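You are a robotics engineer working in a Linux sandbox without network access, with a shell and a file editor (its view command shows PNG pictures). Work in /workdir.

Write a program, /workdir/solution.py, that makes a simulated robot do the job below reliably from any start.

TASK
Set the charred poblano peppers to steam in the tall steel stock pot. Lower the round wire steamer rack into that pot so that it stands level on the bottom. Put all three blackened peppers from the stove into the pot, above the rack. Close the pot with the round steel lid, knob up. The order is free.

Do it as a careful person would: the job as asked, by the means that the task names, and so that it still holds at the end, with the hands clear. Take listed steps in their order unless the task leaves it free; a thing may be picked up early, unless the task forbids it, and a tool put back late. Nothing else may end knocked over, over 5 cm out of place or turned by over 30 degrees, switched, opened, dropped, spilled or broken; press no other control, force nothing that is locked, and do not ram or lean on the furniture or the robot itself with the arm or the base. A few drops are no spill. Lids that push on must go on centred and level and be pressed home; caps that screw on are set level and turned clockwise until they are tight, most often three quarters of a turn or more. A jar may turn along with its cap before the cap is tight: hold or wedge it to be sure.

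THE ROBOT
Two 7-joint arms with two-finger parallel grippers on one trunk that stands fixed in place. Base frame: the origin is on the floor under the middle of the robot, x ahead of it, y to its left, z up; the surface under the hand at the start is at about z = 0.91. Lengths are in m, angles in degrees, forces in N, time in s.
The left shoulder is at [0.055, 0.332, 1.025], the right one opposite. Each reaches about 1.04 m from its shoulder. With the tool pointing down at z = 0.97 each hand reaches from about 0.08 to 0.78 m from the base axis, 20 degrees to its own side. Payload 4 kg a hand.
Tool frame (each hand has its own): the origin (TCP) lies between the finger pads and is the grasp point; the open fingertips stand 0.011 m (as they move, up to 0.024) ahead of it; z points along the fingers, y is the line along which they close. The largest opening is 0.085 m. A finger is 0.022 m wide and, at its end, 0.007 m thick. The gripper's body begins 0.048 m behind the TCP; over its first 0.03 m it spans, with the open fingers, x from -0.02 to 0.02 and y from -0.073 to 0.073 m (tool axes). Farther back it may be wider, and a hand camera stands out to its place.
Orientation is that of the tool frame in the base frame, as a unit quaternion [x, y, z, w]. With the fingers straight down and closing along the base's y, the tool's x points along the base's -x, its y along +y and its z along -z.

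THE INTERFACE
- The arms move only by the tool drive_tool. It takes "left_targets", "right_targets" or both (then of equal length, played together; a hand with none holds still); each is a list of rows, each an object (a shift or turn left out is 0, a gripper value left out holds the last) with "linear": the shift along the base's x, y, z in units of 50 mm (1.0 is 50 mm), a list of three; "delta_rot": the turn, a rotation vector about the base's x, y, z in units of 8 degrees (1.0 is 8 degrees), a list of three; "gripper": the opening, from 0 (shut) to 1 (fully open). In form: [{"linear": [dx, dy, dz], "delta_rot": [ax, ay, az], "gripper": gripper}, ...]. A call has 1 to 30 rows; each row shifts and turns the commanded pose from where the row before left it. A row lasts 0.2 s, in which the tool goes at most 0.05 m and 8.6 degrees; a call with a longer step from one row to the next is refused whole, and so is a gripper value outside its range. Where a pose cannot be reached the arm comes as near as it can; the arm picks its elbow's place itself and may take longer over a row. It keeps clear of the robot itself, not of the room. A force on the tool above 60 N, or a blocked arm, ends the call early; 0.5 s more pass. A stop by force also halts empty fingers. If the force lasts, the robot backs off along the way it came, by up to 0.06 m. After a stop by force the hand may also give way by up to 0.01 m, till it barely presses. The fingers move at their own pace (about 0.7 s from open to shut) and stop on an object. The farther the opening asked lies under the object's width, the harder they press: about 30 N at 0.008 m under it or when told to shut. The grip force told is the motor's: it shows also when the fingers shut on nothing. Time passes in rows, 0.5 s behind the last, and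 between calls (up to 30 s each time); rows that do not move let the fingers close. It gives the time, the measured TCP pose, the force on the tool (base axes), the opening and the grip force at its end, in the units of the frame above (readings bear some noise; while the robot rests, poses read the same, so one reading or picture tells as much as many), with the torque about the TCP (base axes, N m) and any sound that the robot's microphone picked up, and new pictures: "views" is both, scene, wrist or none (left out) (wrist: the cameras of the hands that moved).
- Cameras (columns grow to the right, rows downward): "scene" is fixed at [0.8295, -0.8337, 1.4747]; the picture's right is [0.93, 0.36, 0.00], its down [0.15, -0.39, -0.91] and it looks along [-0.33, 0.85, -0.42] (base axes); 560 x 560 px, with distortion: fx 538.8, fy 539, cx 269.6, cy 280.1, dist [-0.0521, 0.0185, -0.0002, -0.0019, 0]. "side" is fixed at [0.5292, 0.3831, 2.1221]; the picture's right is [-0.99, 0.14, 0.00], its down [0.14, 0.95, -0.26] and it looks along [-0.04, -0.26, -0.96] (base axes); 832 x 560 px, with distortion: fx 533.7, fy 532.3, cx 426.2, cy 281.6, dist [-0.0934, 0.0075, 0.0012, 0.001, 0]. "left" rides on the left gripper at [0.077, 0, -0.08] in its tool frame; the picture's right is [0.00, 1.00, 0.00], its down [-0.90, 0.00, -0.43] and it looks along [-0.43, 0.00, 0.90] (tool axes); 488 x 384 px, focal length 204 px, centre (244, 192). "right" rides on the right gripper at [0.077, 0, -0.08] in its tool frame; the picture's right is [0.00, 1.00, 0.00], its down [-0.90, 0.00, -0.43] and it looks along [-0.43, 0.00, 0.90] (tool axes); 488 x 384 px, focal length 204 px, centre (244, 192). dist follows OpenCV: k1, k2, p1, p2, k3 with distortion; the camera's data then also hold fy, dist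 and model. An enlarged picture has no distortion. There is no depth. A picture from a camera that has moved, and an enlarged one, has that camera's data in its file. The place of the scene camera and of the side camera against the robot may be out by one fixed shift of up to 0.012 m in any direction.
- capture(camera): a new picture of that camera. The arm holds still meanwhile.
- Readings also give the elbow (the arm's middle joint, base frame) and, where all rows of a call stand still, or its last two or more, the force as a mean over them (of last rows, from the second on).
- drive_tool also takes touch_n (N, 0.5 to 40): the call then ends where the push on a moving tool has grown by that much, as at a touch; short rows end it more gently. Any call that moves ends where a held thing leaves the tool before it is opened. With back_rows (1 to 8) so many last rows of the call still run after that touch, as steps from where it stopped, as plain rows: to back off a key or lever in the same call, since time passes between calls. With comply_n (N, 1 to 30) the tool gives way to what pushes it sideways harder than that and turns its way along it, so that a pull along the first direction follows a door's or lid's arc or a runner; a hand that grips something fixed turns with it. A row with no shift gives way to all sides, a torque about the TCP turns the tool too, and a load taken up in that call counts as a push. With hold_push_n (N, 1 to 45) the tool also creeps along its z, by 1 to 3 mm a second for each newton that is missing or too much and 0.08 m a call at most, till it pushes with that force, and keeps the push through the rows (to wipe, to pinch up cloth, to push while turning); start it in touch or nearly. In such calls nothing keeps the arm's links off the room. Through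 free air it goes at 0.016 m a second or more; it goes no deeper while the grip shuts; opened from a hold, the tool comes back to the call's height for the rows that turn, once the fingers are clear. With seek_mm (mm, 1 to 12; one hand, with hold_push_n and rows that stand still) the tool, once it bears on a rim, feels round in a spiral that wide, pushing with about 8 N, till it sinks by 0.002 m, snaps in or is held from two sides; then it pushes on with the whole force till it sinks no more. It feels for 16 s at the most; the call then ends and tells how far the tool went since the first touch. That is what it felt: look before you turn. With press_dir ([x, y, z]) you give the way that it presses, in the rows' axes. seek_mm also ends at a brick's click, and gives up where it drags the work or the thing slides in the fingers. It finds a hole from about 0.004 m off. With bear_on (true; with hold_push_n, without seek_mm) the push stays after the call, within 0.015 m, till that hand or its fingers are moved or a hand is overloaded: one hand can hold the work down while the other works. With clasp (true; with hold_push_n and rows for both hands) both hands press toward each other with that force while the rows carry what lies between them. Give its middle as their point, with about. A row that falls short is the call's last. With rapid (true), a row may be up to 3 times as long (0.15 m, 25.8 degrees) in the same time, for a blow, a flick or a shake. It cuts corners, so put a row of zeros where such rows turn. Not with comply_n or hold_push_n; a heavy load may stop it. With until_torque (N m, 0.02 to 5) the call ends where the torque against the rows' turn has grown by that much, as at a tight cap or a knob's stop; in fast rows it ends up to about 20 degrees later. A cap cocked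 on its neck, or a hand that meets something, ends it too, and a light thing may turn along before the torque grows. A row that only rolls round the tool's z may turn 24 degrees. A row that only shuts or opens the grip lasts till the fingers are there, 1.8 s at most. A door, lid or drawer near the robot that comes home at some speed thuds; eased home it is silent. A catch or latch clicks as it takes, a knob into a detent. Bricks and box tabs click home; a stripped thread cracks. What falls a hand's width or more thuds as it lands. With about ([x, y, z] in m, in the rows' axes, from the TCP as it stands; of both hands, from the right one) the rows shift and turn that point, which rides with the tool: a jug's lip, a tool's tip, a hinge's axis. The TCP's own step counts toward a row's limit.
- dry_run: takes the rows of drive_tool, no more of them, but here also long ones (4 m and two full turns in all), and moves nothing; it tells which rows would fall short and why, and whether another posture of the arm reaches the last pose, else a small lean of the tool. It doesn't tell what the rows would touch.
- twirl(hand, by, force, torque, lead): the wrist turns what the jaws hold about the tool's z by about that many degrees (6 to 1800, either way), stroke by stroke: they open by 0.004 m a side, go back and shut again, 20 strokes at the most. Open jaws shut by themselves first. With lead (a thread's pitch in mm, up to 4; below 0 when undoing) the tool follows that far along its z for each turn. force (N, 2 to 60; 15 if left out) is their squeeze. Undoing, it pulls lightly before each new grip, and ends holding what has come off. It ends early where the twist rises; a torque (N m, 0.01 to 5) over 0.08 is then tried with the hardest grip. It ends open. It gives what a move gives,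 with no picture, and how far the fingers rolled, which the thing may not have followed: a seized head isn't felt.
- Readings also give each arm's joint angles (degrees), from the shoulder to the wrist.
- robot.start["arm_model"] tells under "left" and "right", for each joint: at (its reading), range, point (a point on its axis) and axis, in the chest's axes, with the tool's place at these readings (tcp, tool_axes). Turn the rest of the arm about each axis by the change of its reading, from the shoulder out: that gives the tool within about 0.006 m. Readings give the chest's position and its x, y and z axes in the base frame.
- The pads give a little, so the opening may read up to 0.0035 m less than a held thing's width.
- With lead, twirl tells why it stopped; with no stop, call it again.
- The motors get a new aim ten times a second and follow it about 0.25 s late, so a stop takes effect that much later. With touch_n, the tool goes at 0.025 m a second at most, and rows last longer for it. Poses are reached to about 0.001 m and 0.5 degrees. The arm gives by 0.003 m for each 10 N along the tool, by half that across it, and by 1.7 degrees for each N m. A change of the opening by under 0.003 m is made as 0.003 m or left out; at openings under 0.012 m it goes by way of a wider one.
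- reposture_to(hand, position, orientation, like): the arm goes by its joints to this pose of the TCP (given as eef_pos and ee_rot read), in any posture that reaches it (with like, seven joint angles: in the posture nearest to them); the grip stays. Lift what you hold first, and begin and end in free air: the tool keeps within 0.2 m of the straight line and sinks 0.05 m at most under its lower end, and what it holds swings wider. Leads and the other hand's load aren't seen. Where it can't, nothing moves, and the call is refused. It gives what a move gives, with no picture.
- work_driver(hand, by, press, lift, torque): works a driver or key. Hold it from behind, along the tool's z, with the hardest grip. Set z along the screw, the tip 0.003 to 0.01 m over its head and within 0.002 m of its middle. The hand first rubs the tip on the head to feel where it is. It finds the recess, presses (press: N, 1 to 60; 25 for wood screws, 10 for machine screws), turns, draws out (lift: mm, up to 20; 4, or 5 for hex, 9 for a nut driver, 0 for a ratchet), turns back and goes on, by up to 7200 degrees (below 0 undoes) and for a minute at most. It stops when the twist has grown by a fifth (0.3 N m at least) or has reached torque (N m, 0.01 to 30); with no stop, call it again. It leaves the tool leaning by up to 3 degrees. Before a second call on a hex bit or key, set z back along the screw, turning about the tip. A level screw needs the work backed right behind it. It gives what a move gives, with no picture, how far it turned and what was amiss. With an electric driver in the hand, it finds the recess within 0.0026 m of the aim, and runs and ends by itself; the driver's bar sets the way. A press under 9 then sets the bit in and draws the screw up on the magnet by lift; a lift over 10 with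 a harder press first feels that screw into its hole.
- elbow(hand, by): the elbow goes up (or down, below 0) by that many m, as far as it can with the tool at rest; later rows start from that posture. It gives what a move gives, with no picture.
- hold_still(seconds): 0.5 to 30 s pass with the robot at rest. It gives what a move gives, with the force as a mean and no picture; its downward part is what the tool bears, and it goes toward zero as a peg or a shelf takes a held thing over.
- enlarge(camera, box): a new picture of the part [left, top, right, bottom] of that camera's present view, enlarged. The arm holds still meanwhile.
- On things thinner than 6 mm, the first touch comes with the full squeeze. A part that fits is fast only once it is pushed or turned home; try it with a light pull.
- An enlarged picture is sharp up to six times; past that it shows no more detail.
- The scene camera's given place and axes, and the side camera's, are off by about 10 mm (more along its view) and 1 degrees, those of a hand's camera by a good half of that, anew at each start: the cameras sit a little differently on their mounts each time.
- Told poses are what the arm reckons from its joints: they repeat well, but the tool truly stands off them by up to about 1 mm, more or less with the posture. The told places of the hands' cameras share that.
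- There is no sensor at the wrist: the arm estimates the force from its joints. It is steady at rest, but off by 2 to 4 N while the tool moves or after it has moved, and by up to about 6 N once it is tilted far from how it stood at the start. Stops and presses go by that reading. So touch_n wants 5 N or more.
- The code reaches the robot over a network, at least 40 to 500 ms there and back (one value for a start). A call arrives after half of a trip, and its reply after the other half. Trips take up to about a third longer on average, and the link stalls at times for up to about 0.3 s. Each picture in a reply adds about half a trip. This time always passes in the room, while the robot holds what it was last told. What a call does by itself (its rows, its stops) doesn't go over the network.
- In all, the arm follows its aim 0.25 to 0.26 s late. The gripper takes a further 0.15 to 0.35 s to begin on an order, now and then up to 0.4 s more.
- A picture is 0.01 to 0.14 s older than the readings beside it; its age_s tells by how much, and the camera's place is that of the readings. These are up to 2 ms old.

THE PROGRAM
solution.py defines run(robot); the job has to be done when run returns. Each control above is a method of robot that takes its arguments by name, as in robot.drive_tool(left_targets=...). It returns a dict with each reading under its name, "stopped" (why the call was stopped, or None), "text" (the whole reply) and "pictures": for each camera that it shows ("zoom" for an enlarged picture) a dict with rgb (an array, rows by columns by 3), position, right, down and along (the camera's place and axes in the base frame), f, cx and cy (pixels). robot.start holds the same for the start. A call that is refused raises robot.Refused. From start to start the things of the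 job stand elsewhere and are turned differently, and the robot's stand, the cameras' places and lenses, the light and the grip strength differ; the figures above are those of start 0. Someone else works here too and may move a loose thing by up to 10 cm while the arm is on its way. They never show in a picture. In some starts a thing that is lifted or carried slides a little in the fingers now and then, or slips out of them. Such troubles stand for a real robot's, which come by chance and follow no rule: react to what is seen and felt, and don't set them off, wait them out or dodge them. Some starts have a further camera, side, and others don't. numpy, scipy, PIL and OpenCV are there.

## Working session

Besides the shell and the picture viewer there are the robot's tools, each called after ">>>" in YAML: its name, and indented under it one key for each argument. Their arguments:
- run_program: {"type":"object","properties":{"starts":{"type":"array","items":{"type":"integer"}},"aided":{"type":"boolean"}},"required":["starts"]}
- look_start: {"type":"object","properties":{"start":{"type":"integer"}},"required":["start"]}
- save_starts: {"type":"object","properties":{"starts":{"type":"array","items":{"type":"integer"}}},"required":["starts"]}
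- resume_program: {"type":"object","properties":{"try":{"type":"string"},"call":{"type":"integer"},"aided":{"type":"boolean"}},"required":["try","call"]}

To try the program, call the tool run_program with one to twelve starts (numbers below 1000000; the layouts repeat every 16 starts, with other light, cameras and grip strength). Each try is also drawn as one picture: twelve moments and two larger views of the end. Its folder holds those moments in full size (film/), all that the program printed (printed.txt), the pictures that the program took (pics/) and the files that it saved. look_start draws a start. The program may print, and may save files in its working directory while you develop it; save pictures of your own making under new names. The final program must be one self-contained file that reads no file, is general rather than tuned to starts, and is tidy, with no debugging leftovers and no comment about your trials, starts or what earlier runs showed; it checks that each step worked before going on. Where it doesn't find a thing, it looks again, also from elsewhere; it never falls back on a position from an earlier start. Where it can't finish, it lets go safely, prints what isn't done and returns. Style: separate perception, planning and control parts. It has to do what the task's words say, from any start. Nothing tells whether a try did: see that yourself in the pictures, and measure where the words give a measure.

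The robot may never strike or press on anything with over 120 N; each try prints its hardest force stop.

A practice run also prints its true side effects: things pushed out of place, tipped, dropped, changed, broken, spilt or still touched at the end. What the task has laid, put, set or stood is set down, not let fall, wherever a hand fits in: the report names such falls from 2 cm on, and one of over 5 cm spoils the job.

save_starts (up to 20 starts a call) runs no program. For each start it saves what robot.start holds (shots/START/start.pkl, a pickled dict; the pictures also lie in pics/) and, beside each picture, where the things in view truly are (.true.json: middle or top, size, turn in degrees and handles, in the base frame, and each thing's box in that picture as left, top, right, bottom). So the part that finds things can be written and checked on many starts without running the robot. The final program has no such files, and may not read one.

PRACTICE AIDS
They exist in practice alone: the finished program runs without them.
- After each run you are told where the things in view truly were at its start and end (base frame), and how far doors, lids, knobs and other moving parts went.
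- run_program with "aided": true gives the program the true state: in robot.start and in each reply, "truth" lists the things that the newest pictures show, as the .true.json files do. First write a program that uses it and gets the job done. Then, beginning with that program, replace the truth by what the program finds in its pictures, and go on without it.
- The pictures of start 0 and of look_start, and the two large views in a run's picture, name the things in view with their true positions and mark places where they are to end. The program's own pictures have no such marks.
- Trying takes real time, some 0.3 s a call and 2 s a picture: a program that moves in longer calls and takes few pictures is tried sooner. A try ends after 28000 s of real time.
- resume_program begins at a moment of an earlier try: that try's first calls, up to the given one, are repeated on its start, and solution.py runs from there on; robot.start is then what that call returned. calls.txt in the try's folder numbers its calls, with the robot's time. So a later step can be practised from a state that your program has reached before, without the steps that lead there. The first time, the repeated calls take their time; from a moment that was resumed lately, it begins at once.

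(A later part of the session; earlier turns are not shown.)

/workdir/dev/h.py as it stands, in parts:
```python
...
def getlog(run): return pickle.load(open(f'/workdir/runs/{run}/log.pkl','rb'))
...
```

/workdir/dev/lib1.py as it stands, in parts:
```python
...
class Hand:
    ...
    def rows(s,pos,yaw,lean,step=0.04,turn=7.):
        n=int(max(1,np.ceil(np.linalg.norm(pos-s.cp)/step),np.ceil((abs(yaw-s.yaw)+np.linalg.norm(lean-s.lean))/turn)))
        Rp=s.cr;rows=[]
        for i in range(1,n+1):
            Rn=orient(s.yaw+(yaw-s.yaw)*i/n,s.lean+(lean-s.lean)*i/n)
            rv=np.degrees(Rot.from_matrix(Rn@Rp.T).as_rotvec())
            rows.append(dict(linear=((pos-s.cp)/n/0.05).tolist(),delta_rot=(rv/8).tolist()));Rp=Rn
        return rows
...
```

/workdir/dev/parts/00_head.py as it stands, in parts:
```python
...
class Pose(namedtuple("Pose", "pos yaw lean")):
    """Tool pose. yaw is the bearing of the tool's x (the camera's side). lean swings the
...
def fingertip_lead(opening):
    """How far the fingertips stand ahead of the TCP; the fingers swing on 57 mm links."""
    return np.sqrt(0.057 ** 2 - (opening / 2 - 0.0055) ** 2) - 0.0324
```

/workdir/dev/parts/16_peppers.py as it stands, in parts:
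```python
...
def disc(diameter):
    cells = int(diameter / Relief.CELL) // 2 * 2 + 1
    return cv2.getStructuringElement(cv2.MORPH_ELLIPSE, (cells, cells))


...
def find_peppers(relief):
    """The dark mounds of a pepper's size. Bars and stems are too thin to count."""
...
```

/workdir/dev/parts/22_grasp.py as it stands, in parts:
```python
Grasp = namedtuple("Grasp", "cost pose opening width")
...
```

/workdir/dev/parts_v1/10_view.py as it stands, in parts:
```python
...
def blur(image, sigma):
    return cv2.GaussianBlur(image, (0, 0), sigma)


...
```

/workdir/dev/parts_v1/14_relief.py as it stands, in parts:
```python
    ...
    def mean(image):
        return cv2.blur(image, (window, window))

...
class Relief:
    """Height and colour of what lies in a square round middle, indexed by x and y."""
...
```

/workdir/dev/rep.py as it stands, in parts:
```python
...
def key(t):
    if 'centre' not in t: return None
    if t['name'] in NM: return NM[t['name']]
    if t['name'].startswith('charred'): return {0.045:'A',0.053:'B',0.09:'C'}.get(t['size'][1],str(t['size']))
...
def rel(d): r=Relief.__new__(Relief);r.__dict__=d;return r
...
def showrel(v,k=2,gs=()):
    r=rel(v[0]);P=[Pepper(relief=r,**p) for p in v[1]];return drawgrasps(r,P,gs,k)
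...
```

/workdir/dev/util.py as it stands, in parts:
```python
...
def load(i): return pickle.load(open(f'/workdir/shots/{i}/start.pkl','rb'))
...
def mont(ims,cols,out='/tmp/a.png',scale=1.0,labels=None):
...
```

```bash
cd /workdir/dev; cat > trep.py <<'E'
from rep import *
def trials(run):
    log=getlog(run);print('==',run);cur=None;tru={};rows=[];n=0
    for e in log:
        if 'reply' in e:
            n=e['n']
            for t in e['reply'].get('truth') or []:
                k=key(t)
                if k in('A','B','C'): tru[k]=t
            if cur is not None: cur['fmax']=max(cur['fmax'],e['reply'].get('right_grasp_force',0))
            if cur is not None and e['reply'].get('stopped'): cur['ev'].append('stop@%d:%s z%.3f'%(n,'left' if 'left the tool' in e['reply']['stopped'] else 'touch' if 'force' in e['reply']['stopped'] else e['reply']['stopped'][:40],e['reply']['right_eef_pos'][2]))
            continue
        tag,v=e['note'],e['v']
        if tag=='TRIAL': cur=dict(k=v[0],ev=[],fmax=0,n=n);rows.append(cur)
        elif cur is None: continue
        elif tag=='pinch':
            g,p=v;k=min(tru,key=lambda k:np.linalg.norm(np.array(tru[k]['centre'][:2])-p['centre']));t=tru[k];cur['name']=k
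            cur['ev'].append('%s z%.3f t%d err%.3f off%.3f cost%.1f tip%.3f w%.3f/%.3f'%(k,t['centre'][2],t['tilt'],np.linalg.norm(np.array(t['centre'][:2])-p['centre']),np.linalg.norm(np.array(t['centre'][:2])-g['pose']['pos'][:2]),g['cost'],g['pose']['pos'][2]-fingertip_lead(g['width']),g['width'],g['opening']))
        elif tag=='dark': cur['ev'].append('d%.2f'%v[0])
        elif tag=='width': cur['ev'].append('%.0f/%.0fN'%(v[0]*1000,v[1]))
        elif tag=='HELD': cur['ev'].append('HELD %.0f/%.0f t%d'%(v[0]*1000,v[1],tru[cur['name']]['tilt']))
        elif tag=='TROUBLE': cur['ev'].append('!!'+v[0][:28])
    for r in rows: print(r['k'],'@%d'%r['n'],' '.join(r['ev']),'max%.0f'%r['fmax'])
for r in sys.argv[1:]: trials(r)
E
python trep.py 012_start0 012_start21 012_start12 012_start19
```

```text
== 012_start0
0 @69 C z0.972 t0 err0.006 off0.027 cost3.6 tip0.953 w0.071/0.083 d0.79 71/28N 70/28N 70/27N HELD 67/19 t14 max28
1 @121 B z0.964 t13 err0.034 off0.017 cost3.5 tip0.952 w0.071/0.085 d0.79 65/28N 54/28N 47/29N HELD 46/26 t40 stop@154:left z1.010 max29
2 @184 B z0.969 t7 err0.019 off0.046 cost49.1 tip0.951 w0.079/0.085 d0.98 stop@194:left z0.967 stop@203:left z0.972 13/0N !!the grip missed the pepper max3
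3 @231 B z0.956 t47 err0.017 off0.010 cost4.0 tip0.949 w0.046/0.064 d0.90 34/29N 34/28N 34/28N HELD 34/28 t82 max29
4 @284 B z0.963 t83 err0.016 off0.019 cost1.0 tip0.953 w0.068/0.084 d0.92 stop@296:left z0.974 18/12N !!the grip missed the pepper max12
5 @327 B z0.942 t51 err0.013 off0.028 cost4.3 tip0.939 w0.056/0.074 d0.93 stop@336:left z0.971 40/29N !!the right arm stopped: fell  stop@349:touch z0.982 max29
6 @368 B z0.944 t53 err0.012 off0.020 cost2.7 tip0.940 w0.049/0.067 d0.92 stop@373:touch z0.967 43/29N 40/28N 35/29N HELD 34/28 t73 stop@400:touch z1.033 max29
7 @430 A z0.949 t101 err0.007 off0.010 cost1.1 tip0.948 w0.038/0.058 d0.96 33/28N 32/27N 32/27N HELD 32/27 t91 max28
8 @482 B z0.946 t36 err0.015 off0.033 cost3.1 tip0.933 w0.055/0.075 d0.98 37/29N 37/29N 36/27N stop@519:left z1.134 !!the right arm stopped: stopp max29
9 @538 B z0.929 t0 err0.011 off0.009 cost28.6 tip0.924 w0.035/0.041 d0.96 stop@543:touch z0.961 !!the fingers met something max0
10 @562 B z0.929 t0 err0.011 off0.008 cost20.9 tip0.925 w0.035/0.041 d0.86 stop@567:touch z0.960 !!the fingers met something max0
11 @586 B z0.929 t1 err0.008 off0.020 cost17.2 tip0.926 w0.036/0.046 d0.78 stop@591:touch z0.955 42/29N stop@598:left z0.968 !!the right arm stopped: stopp max29
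12 @617 B z0.929 t0 err0.008 off0.023 cost16.0 tip0.925 w0.037/0.047 d0.71 stop@622:touch z0.953 44/29N 43/26N 39/28N stop@636:left z1.024 !!the right arm stopped: stopp max29
13 @655 B z0.947 t37 err0.012 off0.010 cost0.7 tip0.933 w0.061/0.081 d0.76 55/28N 53/28N 34/29N stop@684:left z1.201 !!the right arm stopped: stopp max29
14 @717 C z0.972 t0 err0.005 off0.034 cost6.5 tip0.954 w0.078/0.084 d0.90 66/29N 66/28N 66/28N HELD 65/19 t10 max29
15 @773 C z0.978 t14 err0.012 off0.039 cost9.1 tip0.967 w0.065/0.085 d0.90 stop@780:left z0.985 60/28N 58/28N 57/27N HELD 57/27 t25 stop@797:left z1.200 max28
16 @827 C z0.982 t43 err0.015 off0.023 cost4.2 tip0.973 w0.073/0.085 d0.80 64/26N 59/26N stop@852:left z1.024 !!the right arm stopped: stopp max26
17 @871 C z0.970 t23 err0.014 off0.009 cost6.1 tip0.968 w0.068/0.084 d0.92 55/27N 50/27N stop@903:left z1.020 !!the right arm stopped: stopp max27
18 @922 C z0.968 t28 err0.018 off0.008 cost6.0 tip0.966 w0.067/0.085 d0.95 stop@929:left z0.988 stop@930:left z0.991 53/26N !!the right arm stopped: fell  stop@943:touch z1.004 max26
19 @962 A z0.929 t114 err0.005 off0.020 cost7.0 tip0.930 w0.032/0.042 d0.97 34/28N !!the right arm stopped: fell  max28
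20 @995 C z0.968 t26 err0.019 off0.009 cost6.9 tip0.966 w0.069/0.085 d0.96 60/26N 53/24N stop@1022:left z1.020 !!the right arm stopped: stopp max26
21 @1041 C z0.967 t24 err0.021 off0.016 cost6.9 tip0.969 w0.070/0.084 d0.94 52/26N 45/28N 37/29N HELD 37/29 t52 stop@1084:touch z1.030 max29
== 012_start21
0 @69 C z0.972 t0 err0.005 off0.029 cost4.0 tip0.953 w0.074/0.084 d0.86 69/29N 69/28N 69/25N HELD 66/34 t17 max34
1 @122 A z0.968 t3 err0.002 off0.001 cost2.8 tip0.951 w0.043/0.051 d0.91 40/29N 40/28N 40/28N HELD 40/29 t27 max29
2 @172 B z0.961 t36 err0.002 off0.001 cost2.1 tip0.940 w0.054/0.074 d0.94 50/24N 33/36N 30/24N HELD 30/29 t69 max36
3 @236 B z0.971 t54 err0.007 off0.008 cost1.5 tip0.957 w0.043/0.055 d0.91 30/29N 30/30N 30/29N HELD 30/24 t102 max30
4 @289 C z0.967 t17 err0.004 off0.008 cost3.5 tip0.953 w0.078/0.084 d0.94 74/35N 73/25N 73/25N HELD 72/25 t15 stop@311:left z1.148 max35
5 @341 B z0.956 t74 err0.009 off0.012 cost0.4 tip0.948 w0.037/0.057 d0.86 29/36N 29/35N 29/36N HELD 29/36 t115 max36
6 @392 B z0.983 t103 err0.019 off0.009 cost1.2 tip0.963 w0.043/0.063 d0.86 32/26N 32/25N 32/25N HELD 32/25 t68 max26
7 @446 B z0.952 t34 err0.026 off0.033 cost4.1 tip0.944 w0.055/0.073 d0.96 stop@455:left z0.968 stop@457:left z0.970 stop@459:left z0.971 stop@461:left z0.972 stop@463:left z0.975 14/1N !!the grip missed the pepper max7
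8 @485 C z0.968 t167 err0.007 off0.019 cost5.4 tip0.964 w0.068/0.082 d0.90 68/28N 66/35N 66/36N HELD 66/36 t175 max36
9 @534 C z0.969 t168 err0.012 off0.006 cost2.4 tip0.964 w0.074/0.084 d0.94 73/29N 71/30N 71/30N HELD 71/29 t159 max30
10 @586 B z0.950 t27 err0.012 off0.012 cost2.6 tip0.941 w0.055/0.063 d0.97 47/30N 47/29N 47/30N HELD 47/29 t57 stop@608:touch z1.060 max30
11 @638 C z0.967 t172 err0.004 off0.017 cost2.3 tip0.958 w0.073/0.085 d0.96 71/35N 69/34N 70/25N HELD 70/25 t165 max35
12 @689 C z0.967 t175 err0.003 off0.009 cost2.3 tip0.961 w0.079/0.085 d0.78 78/25N 77/26N 77/25N HELD 77/26 t166 max26
13 @738 B z0.966 t61 err0.009 off0.025 cost1.9 tip0.955 w0.037/0.057 d0.95 26/29N 25/36N !!the grip missed the pepper stop@757:touch z0.980 max37
14 @776 C z0.969 t166 err0.003 off0.008 cost1.1 tip0.961 w0.076/0.084 d0.97 74/28N stop@784:left z0.986 !!the right arm stopped: stopp max28
15 @803 C z0.968 t166 err0.001 off0.004 cost0.8 tip0.960 w0.075/0.085 d0.98 stop@810:left z0.975 72/30N 72/30N 72/29N HELD 72/29 t140 max30
16 @853 B z0.965 t53 err0.009 off0.024 cost1.3 tip0.952 w0.041/0.061 d0.96 25/29N 25/37N !!the grip missed the pepper stop@872:touch z0.976 max37
17 @891 B z0.967 t85 err0.005 off0.003 cost0.3 tip0.956 w0.036/0.056 d0.98 29/36N 29/37N 29/36N HELD 29/37 t85 stop@911:touch z1.048 max37
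18 @941 C z0.975 t162 err0.003 off0.002 cost1.2 tip0.971 w0.068/0.084 d0.97 73/29N 69/36N 69/36N HELD 69/36 t157 max36
19 @991 C z0.968 t179 err0.005 off0.002 cost0.3 tip0.970 w0.057/0.077 d0.89 58/34N stop@1005:left z1.006 !!the right arm stopped: stopp max34
20 @1024 C z0.968 t179 err0.003 off0.001 cost0.2 tip0.971 w0.057/0.077 d0.88 62/28N 48/34N 48/24N HELD 48/24 t178 max34
21 @1080 C z0.967 t178 err0.005 off0.004 cost2.1 tip0.959 w0.075/0.085 d0.68 76/29N 76/29N 76/29N HELD 76/29 t154 max29
== 012_start12
0 @69 C z0.972 t0 err0.007 off0.027 cost4.3 tip0.955 w0.075/0.085 d0.82 70/26N 70/26N 70/25N HELD 70/25 t8 max26
1 @119 A z0.968 t2 err0.005 off0.017 cost1.6 tip0.951 w0.043/0.057 d0.84 42/26N 42/26N 42/27N HELD 41/26 t32 max27
2 @169 C z0.972 t0 err0.005 off0.025 cost3.7 tip0.956 w0.079/0.085 d0.87 72/25N 72/25N 72/26N HELD 71/16 t6 stop@188:left z1.127 max26
3 @218 B z0.941 t20 err0.009 off0.018 cost5.2 tip0.932 w0.048/0.054 d0.78 stop@223:touch z0.960 !!the fingers met something max0
4 @242 B z0.941 t21 err0.008 off0.020 cost5.3 tip0.934 w0.049/0.055 d0.78 stop@247:touch z0.962 !!the fingers met something max0
5 @266 B z0.941 t21 err0.008 off0.017 cost6.3 tip0.935 w0.050/0.056 d0.79 stop@271:touch z0.964 !!the fingers met something max1
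6 @290 B z0.941 t21 err0.009 off0.015 cost6.0 tip0.935 w0.049/0.055 d0.79 stop@295:touch z0.964 !!the fingers met something max1
7 @314 B z0.941 t21 err0.008 off0.014 cost6.2 tip0.935 w0.048/0.054 d0.80 stop@319:touch z0.965 !!the fingers met something max0
8 @338 B z0.941 t21 err0.009 off0.021 cost5.2 tip0.932 w0.049/0.055 d0.78 stop@343:touch z0.961 !!the fingers met something max0
9 @362 B z0.941 t21 err0.008 off0.020 cost5.4 tip0.934 w0.049/0.055 d0.82 stop@367:touch z0.964 !!the fingers met something max0
10 @386 B z0.941 t21 err0.008 off0.017 cost5.6 tip0.934 w0.049/0.055 d0.79 stop@391:touch z0.965 !!the fingers met something max1
11 @410 B z0.941 t21 err0.009 off0.015 cost5.8 tip0.935 w0.049/0.055 d0.81 stop@415:touch z0.964 !!the fingers met something max0
12 @434 B z0.941 t21 err0.009 off0.015 cost5.5 tip0.935 w0.049/0.055 d0.81 stop@439:touch z0.964 !!the fingers met something max0
13 @458 B z0.941 t21 err0.008 off0.017 cost6.2 tip0.934 w0.048/0.054 d0.81 stop@463:touch z0.964 !!the fingers met something max0
14 @482 B z0.941 t21 err0.009 off0.018 cost5.5 tip0.932 w0.049/0.055 d0.80 stop@487:touch z0.961 !!the fingers met something max0
15 @506 B z0.941 t21 err0.008 off0.017 cost6.0 tip0.935 w0.049/0.055 d0.80 stop@511:touch z0.964 !!the fingers met something max0
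16 @530 B z0.941 t21 err0.009 off0.015 cost5.4 tip0.935 w0.049/0.055 d0.80 stop@535:touch z0.965 !!the fingers met something max0
17 @554 B z0.941 t21 err0.008 off0.017 cost5.9 tip0.935 w0.049/0.055 d0.81 stop@559:touch z0.964 !!the fingers met something max0
18 @578 B z0.941 t21 err0.009 off0.015 cost5.1 tip0.935 w0.049/0.055 d0.81 stop@583:touch z0.964 !!the fingers met something max0
19 @602 B z0.941 t21 err0.008 off0.014 cost5.8 tip0.935 w0.049/0.055 d0.81 stop@607:touch z0.965 !!the fingers met something max0
20 @626 B z0.941 t21 err0.008 off0.014 cost6.3 tip0.935 w0.048/0.054 d0.82 stop@631:touch z0.965 !!the fingers met something max0
21 @650 B z0.941 t21 err0.009 off0.015 cost6.0 tip0.935 w0.049/0.055 d0.80 stop@655:touch z0.964 !!the fingers met something max1
== 012_start19
0 @69 C z0.972 t0 err0.005 off0.025 cost3.3 tip0.955 w0.073/0.085 d0.85 73/25N 72/26N 72/25N HELD 72/25 t3 max26
1 @216 B z0.962 t28 err0.643 off0.642 cost14.0 tip0.976 w0.038/0.044 d0.80 12/0N !!the grip missed the pepper !!no further pepper was found max0
```

```bash
cd /workdir/dev; cat > t15.py <<'E'
from rep import *
log=getlog('012_start21');line=[]
for e in log:
    if e.get('note')=='TRIAL':
        print(' '.join(line));line=[]
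    if 'reply' in e and 'right_grasp_force' in e['reply'] and (e['stack'][1]=='grip' and e['stack'][2] in('squeeze','take_pepper') or e['stack'][3:4]==['take_pepper'] and e['stack'][2]=='go'):
        r=e['reply'];line.append(('%.1f:%.0f'if e['stack'][1]=='grip' else '[%.1f:%.0f]')%(r['right_gripper_width']*1000,r['right_grasp_force']))
E
python t15.py | head -16; cat > t12.py <<'E'
from rep import *
ims=[]
def trial(log,k):
    c=None
    for i,e in enumerate(log):
        if e.get('note')=='close': c=e['v']
        if e.get('note')=='TRIAL' and e['v'][0]==k:
            g=log[i+1]['v'][0];return c,Grasp(0,Pose(**g['pose']),g['opening'],g['width'])
if __name__=='__main__':
  for a in sys.argv[1:]:
    run,ks=a.split(':');log=getlog(run)
    for k in ks.split(','):
        c,G=trial(log,int(k));ims+=list(showrel(c,2,[G]))
  mont(ims,4)
E
python t12.py 012_start12:3 012_start19:1 012_start0:2,5,9,16
```

```text
76.5:0 73.6:1 71.2:2 70.1:15 70.1:18 69.6:22 69.6:22 68.8:29 [68.8:28] [69.1:25] [69.1:24] 68.0:24 67.2:24 65.9:34
45.6:1 42.9:3 41.6:12 41.3:15 40.8:18 40.8:22 40.8:22 40.3:29 [40.3:28] [40.3:28] [40.3:28]
56.0:0 54.1:3 52.5:9 51.2:17 51.2:17 50.4:21 50.4:21 49.6:24 [43.5:4] 40.8:3 37.6:4 36.8:11 36.8:10 35.5:15 35.5:14 35.2:21 35.2:21 34.4:24 33.6:24 33.3:36 [30.4:24] [30.4:24] 30.4:23 30.1:30
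45.6:1 42.9:1 38.7:0 35.5:0 32.8:0 30.7:5 30.1:16 30.1:22 30.1:21 29.6:29 [29.6:30] [29.6:29] [29.6:30]
80.0:0 78.1:5 76.8:12 76.5:14 76.0:17 75.5:21 75.5:21 75.2:24 74.4:35 [74.4:24] 73.3:25 [73.3:25] [73.3:24] 72.0:34
39.2:0 34.4:0 30.7:4 30.7:4 29.6:18 29.6:19 29.1:23 29.1:22 28.8:36 [28.8:35] [28.8:36] [28.8:36]
45.1:0 42.4:1 38.4:0 36.0:1 34.7:6 33.9:12 33.6:17 33.6:17 33.3:22 32.8:24 32.3:26 [32.0:25] [32.0:25] [32.0:25]
57.6:2 54.4:2 50.4:7 47.7:1 44.0:6 39.7:4 39.7:5 36.5:3 33.6:6 30.1:0 26.4:1 23.2:0 20.3:1 16.3:0 13.6:1
71.2:4 69.6:10 68.5:20 68.5:21 68.0:28 [66.4:24] 66.4:23 65.9:35 [65.9:36] [65.9:35]
77.1:4 75.2:11 74.9:13 74.4:17 73.9:18 73.6:22 73.6:22 73.3:29 [71.5:23] 71.5:23 71.2:30 [71.2:30] [71.2:29]
57.3:0 54.4:0 51.5:1 49.9:10 49.6:11 49.3:16 49.3:18 49.3:21 49.3:22 47.7:23 47.2:30 [47.2:29] [47.2:30] [47.2:30]
75.2:1 73.6:7 72.3:16 72.3:19 72.0:22 72.0:22 71.2:35 [70.1:22] 70.1:22 68.8:34 [69.6:25] [69.6:26]
81.9:2 79.2:16 79.5:10 78.1:20 78.1:23 78.1:24 77.6:25 [77.1:26] [77.1:25] [77.1:26]
39.2:0 34.4:0 31.7:1 28.8:0 27.2:4 26.4:14 25.9:18 25.9:21 25.9:21 25.6:29 [25.3:23] 24.8:36
78.4:0 73.6:28 [76.0:2]
```

View /tmp/a.png

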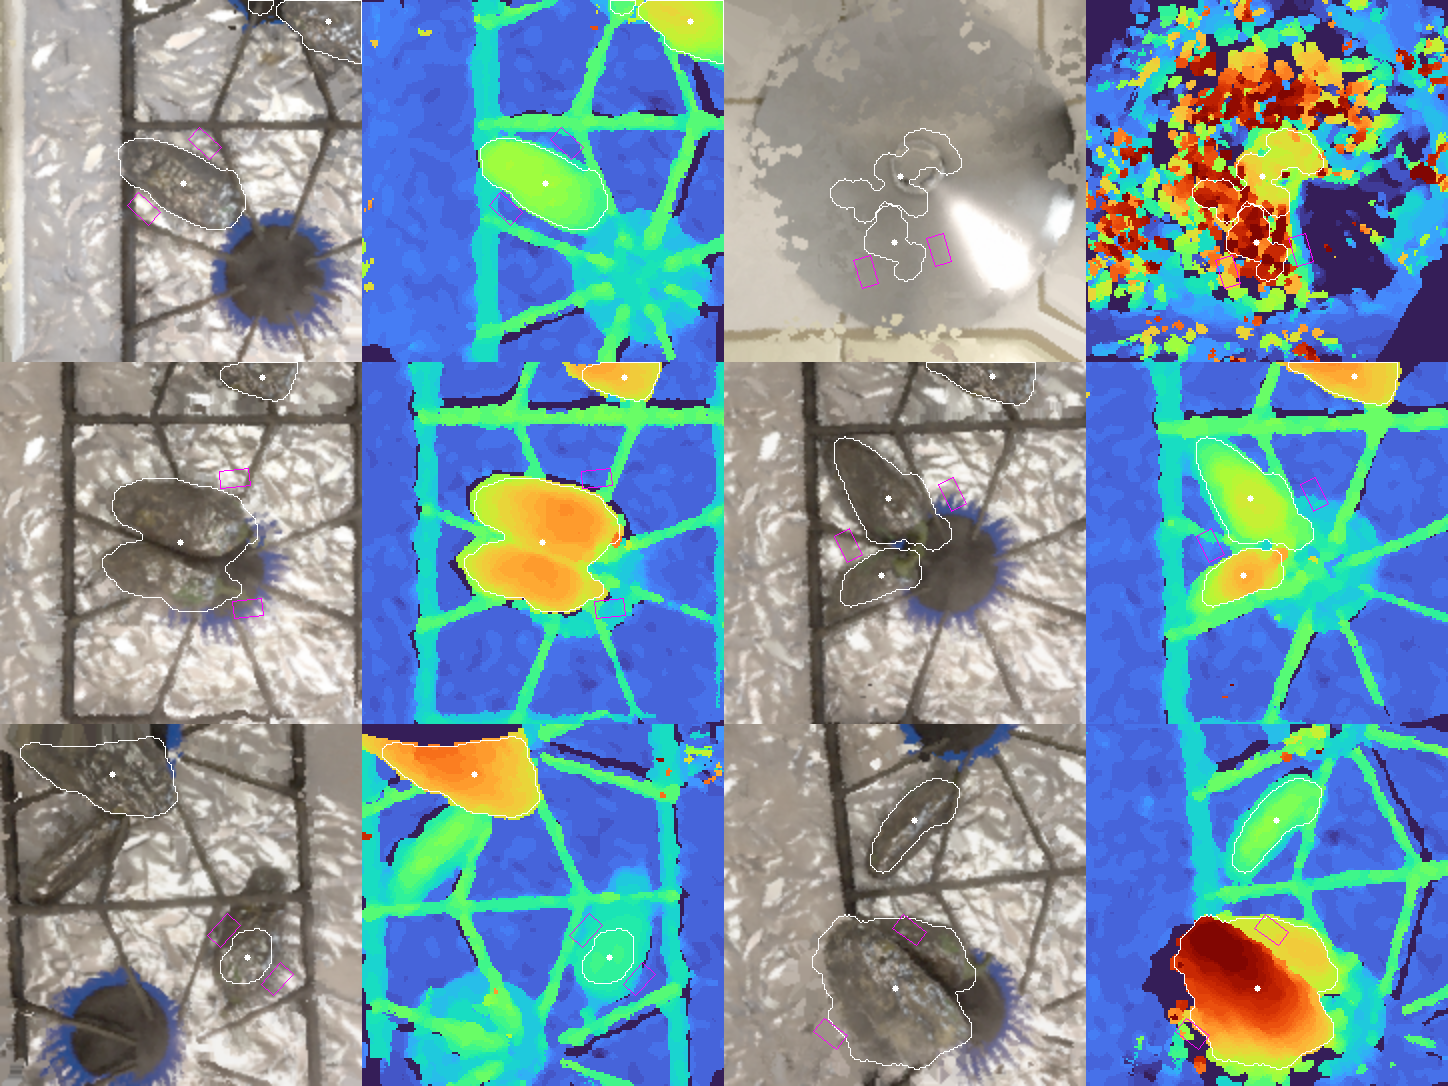

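```bash
cd /workdir/dev; cat > t15.py <<'E'
from rep import *
import collections
for run in ('012_start21','012_start0','012_start12'):
    log=getlog(run);aim=None;f=0;T=collections.defaultdict(list)
    for e in log:
        if e.get('note')=='pinch': w=e['v'][0]['width']
        if 'reply' in e and e['stack'][1]=='grip':
            r=e['reply']
            if e['stack'][2]=='take_pepper': aim=w+0.002
            elif e['stack'][2]=='squeeze': aim-=0.0031 if f<10 else 0.001
            else: continue
            T[round((r['right_gripper_width']-aim)*2000)/2].append(round(r['right_grasp_force']))
        if 'reply' in e and 'right_grasp_force' in e['reply']: f=e['reply']['right_grasp_force']
    print(run)
    for b in sorted(T):
        if b>=2: print(' ',b,sorted(T[b])[::max(1,len(T[b])//14)],max(T[b]))
E
python t15.py
```

```text
012_start21
  2.0 [6, 6, 10] 10
  2.5 [7, 9, 10, 10, 11, 15] 15
  3.0 [11, 12, 12, 13, 14, 14, 18] 18
  3.5 [11, 14, 15, 15, 15, 16, 16, 16, 16, 16, 17, 17, 18, 19, 20] 20
  4.0 [0, 15, 15, 17, 17, 18, 18, 18, 19, 20, 21, 21] 21
  4.5 [10, 12, 17, 18, 18, 18, 18, 19, 20, 20, 21, 21, 21, 21, 22, 22, 22, 22, 23] 23
  5.0 [14, 17, 20, 21, 22, 22, 22, 22, 22, 22, 22, 23] 23
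  5.5 [17, 20, 20, 21, 21, 21, 21, 21, 21, 21, 22, 22, 23, 23, 23, 23, 28] 28
  6.0 [17, 21, 22, 22, 22, 22, 23, 23, 23, 23, 23, 24, 24, 24, 28, 29, 29, 29, 29, 34, 34, 34, 34, 34, 35, 36, 36] 36
  6.5 [21, 22, 22, 24, 24, 24, 24, 25, 29, 29, 29, 29, 29, 30, 30, 30, 30, 35, 35, 36, 36, 37] 37
  7.0 [21, 22, 24, 24, 24, 25] 25
  7.5 [24] 24
  8.0 [26, 36] 36
012_start0
  2.0 [3, 3, 4, 4, 5, 5, 6, 6, 7, 7, 8] 8
  2.5 [4, 6, 6, 6, 7, 7, 7, 8, 9, 16] 16
  3.0 [6, 8, 9, 10, 10, 11] 11
  3.5 [7, 10, 10, 12, 12, 12, 16, 18] 18
  4.0 [10, 11, 11, 11, 11, 11, 12, 12, 12, 13, 13, 14, 14, 14, 18] 18
  4.5 [10, 10, 12, 13, 13, 14, 14, 14, 14, 14, 16, 17, 18, 18, 19] 19
  5.0 [12, 13, 14, 14, 14, 14, 14, 14, 14, 14, 15, 16, 16, 16, 16, 16, 16, 16, 17, 18, 18, 18] 18
  5.5 [12, 12, 14, 15, 15, 15, 15, 16, 16, 16, 16, 17, 17, 17, 17, 17, 18, 18, 18, 19, 19, 20] 20
  6.0 [14, 14, 15, 15, 16, 16, 16, 16, 16, 17, 17, 17, 17, 17, 17, 17, 17, 18, 18, 18, 18, 18, 18, 23] 23
  6.5 [15, 16, 16, 16, 17, 17, 17, 17, 17, 18, 18, 18, 19, 22] 22
  7.0 [16, 16, 17, 18, 18, 18, 18, 18, 18, 19, 22, 22, 23, 23, 28] 28
  7.5 [16, 18, 22, 22, 22, 22, 23, 23, 23, 23, 23, 24, 26, 26, 26, 28] 28
  8.0 [22, 22, 22, 22, 23, 23, 23, 23, 23, 23, 23, 27, 27, 28, 28, 28, 29, 29, 29, 29] 29
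  8.5 [21, 22, 22, 23, 28, 28, 29, 29, 29, 29, 29] 29
  9.0 [28, 28, 28, 28, 29, 29] 29
012_start12
  2.0 [4] 4
  2.5 [4] 4
  3.0 [9] 9
  4.0 [12] 12
  4.5 [13, 15, 15] 15
  5.0 [16] 16
  5.5 [16, 16] 16
  6.0 [16] 16
  6.5 [17, 17, 20, 26] 26
  7.0 [25, 26] 26
  7.5 [26] 26
```

```bash
cd /workdir; cat > solution.py <<'E'
def run(robot):
    def g(o):
        r=robot.drive_tool(right_targets=[{"gripper":o/0.085}])
        return r['right_gripper_width'],r['right_grasp_force']
    for step,o in ((0.0002,0.036),(0.0003,0.0361),(0.0004,0.0362),(0.0004,0.036),(0.0005,0.0363),(0.0005,0.036),(0.0003,0.036)):
        g(0.046);line=[]
        while o>0.0295:
            w,f=g(o);line.append('%.1f>%.1f:%.0f'%(o*1000,w*1000,f));o-=step
            if f>34: break
        print(step,' '.join(line))
    g(0.05)
E
```

```text
(no output)
```

>>> resume_program:
  try: "009_start21"
  call: 234

```text
start 21: the program ran to its end; ended at 545 s after 123 calls; force stops 0; side effects: chile broken; picture: runs/013_start21/film.png
truly, at the start (base frame, m): steamer rack middle [0.83, 0.27, 0.931], turned -90.0 degrees; tamale pot top [0.514, 0.054, 0.917], turned -14.0 degrees; charred poblano pepper middle [0.651, -0.247, 0.968], turned 70.0 degrees; tamale pot middle [0.514, 0.054, 1.008], turned -14.0 degrees; charred poblano pepper middle [0.713, -0.215, 0.964], turned 73.0 degrees; charred poblano pepper middle [0.685, -0.334, 0.972], turned -144.0 degrees; tamale pot lid middle [0.547, 0.422, 0.942], turned 176.0 degrees; left rear burner knob middle [0.414, -0.255, 0.832], turned to 128.0 degrees (shut 0.0, open 170.0); oven dial middle [0.414, -0.45, 0.832], turned to 0.0 degrees (shut 0.0, open 270.0); burner cap middle [0.65, -0.275, 0.93], turned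 -90.0 degrees; left front burner knob middle [0.414, -0.145, 0.832], turned to 128.0 degrees (shut 0.0, open 170.0); right rear burner knob middle [0.414, -0.645, 0.832], turned to 128.0 degrees (shut 0.0, open 170.0); burner grate middle [0.765, -0.275, 0.93], turned -90.0 degrees; burner cap middle [0.65, -0.625, 0.93], turned -90.0 degrees
truly, at the end (base frame, m): steamer rack middle [0.516, 0.054, 0.936], turned 71.0 degrees; tamale pot top [0.514, 0.054, 0.917], turned -14.0 degrees; charred poblano pepper middle [0.649, -0.245, 0.968], turned 61.0 degrees; tamale pot middle [0.514, 0.054, 1.008], turned -14.0 degrees; charred poblano pepper middle [0.713, -0.214, 0.964], turned 73.0 degrees; charred poblano pepper middle [0.685, -0.334, 0.972], turned -144.0 degrees; tamale pot lid middle [0.547, 0.422, 0.942], turned 176.0 degrees; burner cap middle [0.65, -0.275, 0.93], turned -90.0 degrees; burner grate middle [0.765, -0.275, 0.93], turned -90.0 degrees; burner cap middle [0.88, -0.275, 0.93], turned -90.0 degrees; left rear burner knob middle [0.414, -0.255, 0.832], turned to 128.0 degrees (shut 0.0, open 170.0); spoon rest middle [0.803, -0.458, 0.924], turned -1.0 degrees; left front burner knob middle [0.414, -0.145, 0.832], turned to 128.0 degrees (shut 0.0, open 170.0); oven dial middle [0.414, -0.45, 0.832], turned to 0.0 degrees (shut 0.0, open 270.0); burner cap middle [0.65, -0.625, 0.93], turned -90.0 degrees; burner grate middle [0.765, -0.625, 0.93], turned -90.0 degrees
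truly, parts that move: left rear burner knob turns from 0 (shut) to 170 (open) degrees: 128 at the start, 128 to 128 on the way, 128 at the end; oven dial turns from 0 (shut) to 270 (open) degrees: 0 at the start, 0 to 0 on the way, 0 at the end; left front burner knob turns from 0 (shut) to 170 (open) degrees: 128 at the start, 128 to 128 on the way, 128 at the end; right rear burner knob turns from 0 (shut) to 170 (open) degrees: 128 at the start, 128 to 128 on the way, 128 at the end
0.0002 36.0>40.3:20 35.8>40.3:20 35.6>40.3:20 35.4>40.3:21 35.2>40.3:21 35.0>40.3:20 34.8>40.3:20 34.6>40.3:20 34.4>40.3:20 34.2>40.0:24 34.0>40.0:24 33.8>40.0:24 33.6>40.0:30 33.4>40.0:30 33.2>40.0:30 33.0>38.7:24 32.8>38.7:24 32.6>38.7:24 32.4>38.7:30 32.2>38.7:30 32.0>38.7:30 31.8>38.7:30 31.6>38.7:30 31.4>38.1:36
0.0003 36.1>38.7:14 35.8>38.7:14 35.5>38.7:13 35.2>38.7:14 34.9>38.7:18 34.6>38.7:18 34.3>38.7:18 34.0>38.7:18 33.7>38.4:22 33.4>38.4:22 33.1>38.4:22 32.8>38.4:22 32.5>38.4:24 32.2>38.4:24 31.9>38.1:30 31.6>38.1:30 31.3>38.1:30 31.0>38.1:30 30.7>37.6:37
0.0004 36.2>38.7:12 35.8>38.7:12 35.4>38.7:14 35.0>38.7:14 34.6>38.4:18 34.2>38.4:18 33.8>38.4:22 33.4>38.4:22 33.0>38.4:22 32.6>38.4:22 32.2>38.1:24 31.8>38.1:30 31.4>38.1:30 31.0>38.1:30 30.6>37.6:37
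0.0004 36.0>38.7:12 35.6>38.7:11 35.2>38.4:14 34.8>38.4:18 34.4>38.4:18 34.0>38.1:18 33.6>38.1:22 33.2>38.1:22 32.8>38.1:22 32.4>38.1:22 32.0>38.1:24 31.6>38.1:24 31.2>37.6:30 30.8>37.6:37
0.0005 36.3>38.7:10 35.8>38.7:11 35.3>38.4:14 34.8>38.4:14 34.3>38.4:14 33.8>38.1:21 33.3>38.1:21 32.8>38.1:20 32.3>38.1:21 31.8>38.1:23 31.3>37.6:30 30.8>37.6:38
0.0005 36.0>38.4:13 35.5>38.4:12 35.0>38.4:15 34.5>38.1:18 34.0>38.1:18 33.5>38.1:22 33.0>38.1:22 32.5>38.1:22 32.0>38.1:22 31.5>37.6:29 31.0>37.6:30 30.5>37.1:38
0.0003 36.0>38.7:10 35.7>38.7:10 35.4>38.4:14 35.1>38.4:13 34.8>38.4:15 34.5>38.4:15 34.2>38.1:18 33.9>38.1:18 33.6>38.1:22 33.3>38.1:22 33.0>38.1:22 32.7>38.1:22 32.4>38.1:22 32.1>38.1:22 31.8>37.6:24 31.5>37.6:24 31.2>37.6:30 30.9>37.6:30 30.6>37.1:38
```

```bash
cd /workdir/dev; cat > mkdata.py <<'E'
from rep import *
D=[]
for run in sorted(os.listdir('../runs')):
    if not run.startswith(tuple(sys.argv[1:])): continue
    if not os.path.exists(f'../runs/{run}/log.pkl'): continue
    log=getlog(run);tru={};n=0
    for e in log:
        if 'reply' in e:
            n=e['n']
            for t in e['reply'].get('truth') or []:
                if key(t) in('A','B','C'): tru[key(t)]=t
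        elif e['note'] in('close','wide'): D.append((run,n,e['note'],e['v'][0],dict(tru)))
pickle.dump(D,open('scans.pkl','wb'));print(len(D))
E
python mkdata.py 007 009 012; cat > t16.py <<'E'
from rep import *
D=pickle.load(open('scans.pkl','rb'))
def split2(body,floor,tau=60,sig=2.0):
    h=blur(body,sig);gx,gy=np.gradient(h,Relief.CELL);xx,xy=np.gradient(gx,Relief.CELL);yy=np.gradient(gy,Relief.CELL)[1]
    hollow=((xx+yy)/2+np.hypot((xx-yy)/2,xy))
    convex=((hollow<tau)&(body>floor)).astype(np.uint8)
    labels,count=ndimage.label(cv2.morphologyEx(convex,cv2.MORPH_OPEN,disc(0.014)))
    gap,near=ndimage.distance_transform_edt(labels==0,return_indices=True)
    return np.where((gap*Relief.CELL<0.012)&(body>floor),labels[tuple(near)],0),count
def evaluate(kind,show=False):
    ok=miss=extra=0;bad=[];errs=[]
    for i,(run,n,k,r,tru) in enumerate(D):
        if k!=kind: continue
        r=rel(r);P=find_peppers(r);half=len(r.height)*r.CELL/2;mid=r.corner+half
        T={k:np.array(t['centre'][:2]) for k,t in tru.items()}
        b=[]
        for nm,c in T.items():
            if np.abs(c-mid).max()>half-0.055 or tru[nm]['centre'][2]>1.03: continue
            d=min([np.linalg.norm(p.centre-c) for p in P]+[9])
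            if d<0.02: ok+=1;errs.append(d)
            else: miss+=1;b.append('miss'+nm)
        for p in P:
            if np.abs(p.centre-mid).max()<half-0.055 and min(np.linalg.norm(p.centre-c) for c in T.values())>0.02: extra+=1;b.append('extra')
        if b: bad.append((i,b))
    print(kind,'ok',ok,'miss',miss,'extra',extra,'err %.4f'%np.mean(errs),bad if show else '')
if __name__=='__main__':
    import h
    evaluate('close');evaluate('wide')
    for tau,sig in((20,2),(35,2),(60,2),(100,2),(20,3),(35,3),(60,1),(100,1)):
        h.split_mounds=lambda b,f:split2(b,f,tau,sig);print(tau,sig);evaluate('close');evaluate('wide')
E
python t16.py
```

```text
164
close ok 172 miss 37 extra 7 err 0.0065 
wide ok 90 miss 29 extra 13 err 0.0057 
20 2
close ok 175 miss 34 extra 85 err 0.0093 
wide ok 73 miss 46 extra 108 err 0.0114 
35 2
close ok 200 miss 9 extra 14 err 0.0068 
wide ok 90 miss 29 extra 71 err 0.0088 
60 2
close ok 202 miss 7 extra 8 err 0.0062 
wide ok 109 miss 10 extra 8 err 0.0058 
100 2
close ok 201 miss 8 extra 7 err 0.0062 
wide ok 103 miss 16 extra 12 err 0.0063 
20 3
close ok 200 miss 9 extra 13 err 0.0065 
wide ok 100 miss 19 extra 34 err 0.0069 
35 3
close ok 201 miss 8 extra 9 err 0.0063 
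wide ok 108 miss 11 extra 11 err 0.0060 
60 1
close ok 194 miss 15 extra 29 err 0.0073 
wide ok 75 miss 44 extra 106 err 0.0118 
100 1
close ok 202 miss 7 extra 7 err 0.0062 
wide ok 107 miss 12 extra 16 err 0.0065 
```

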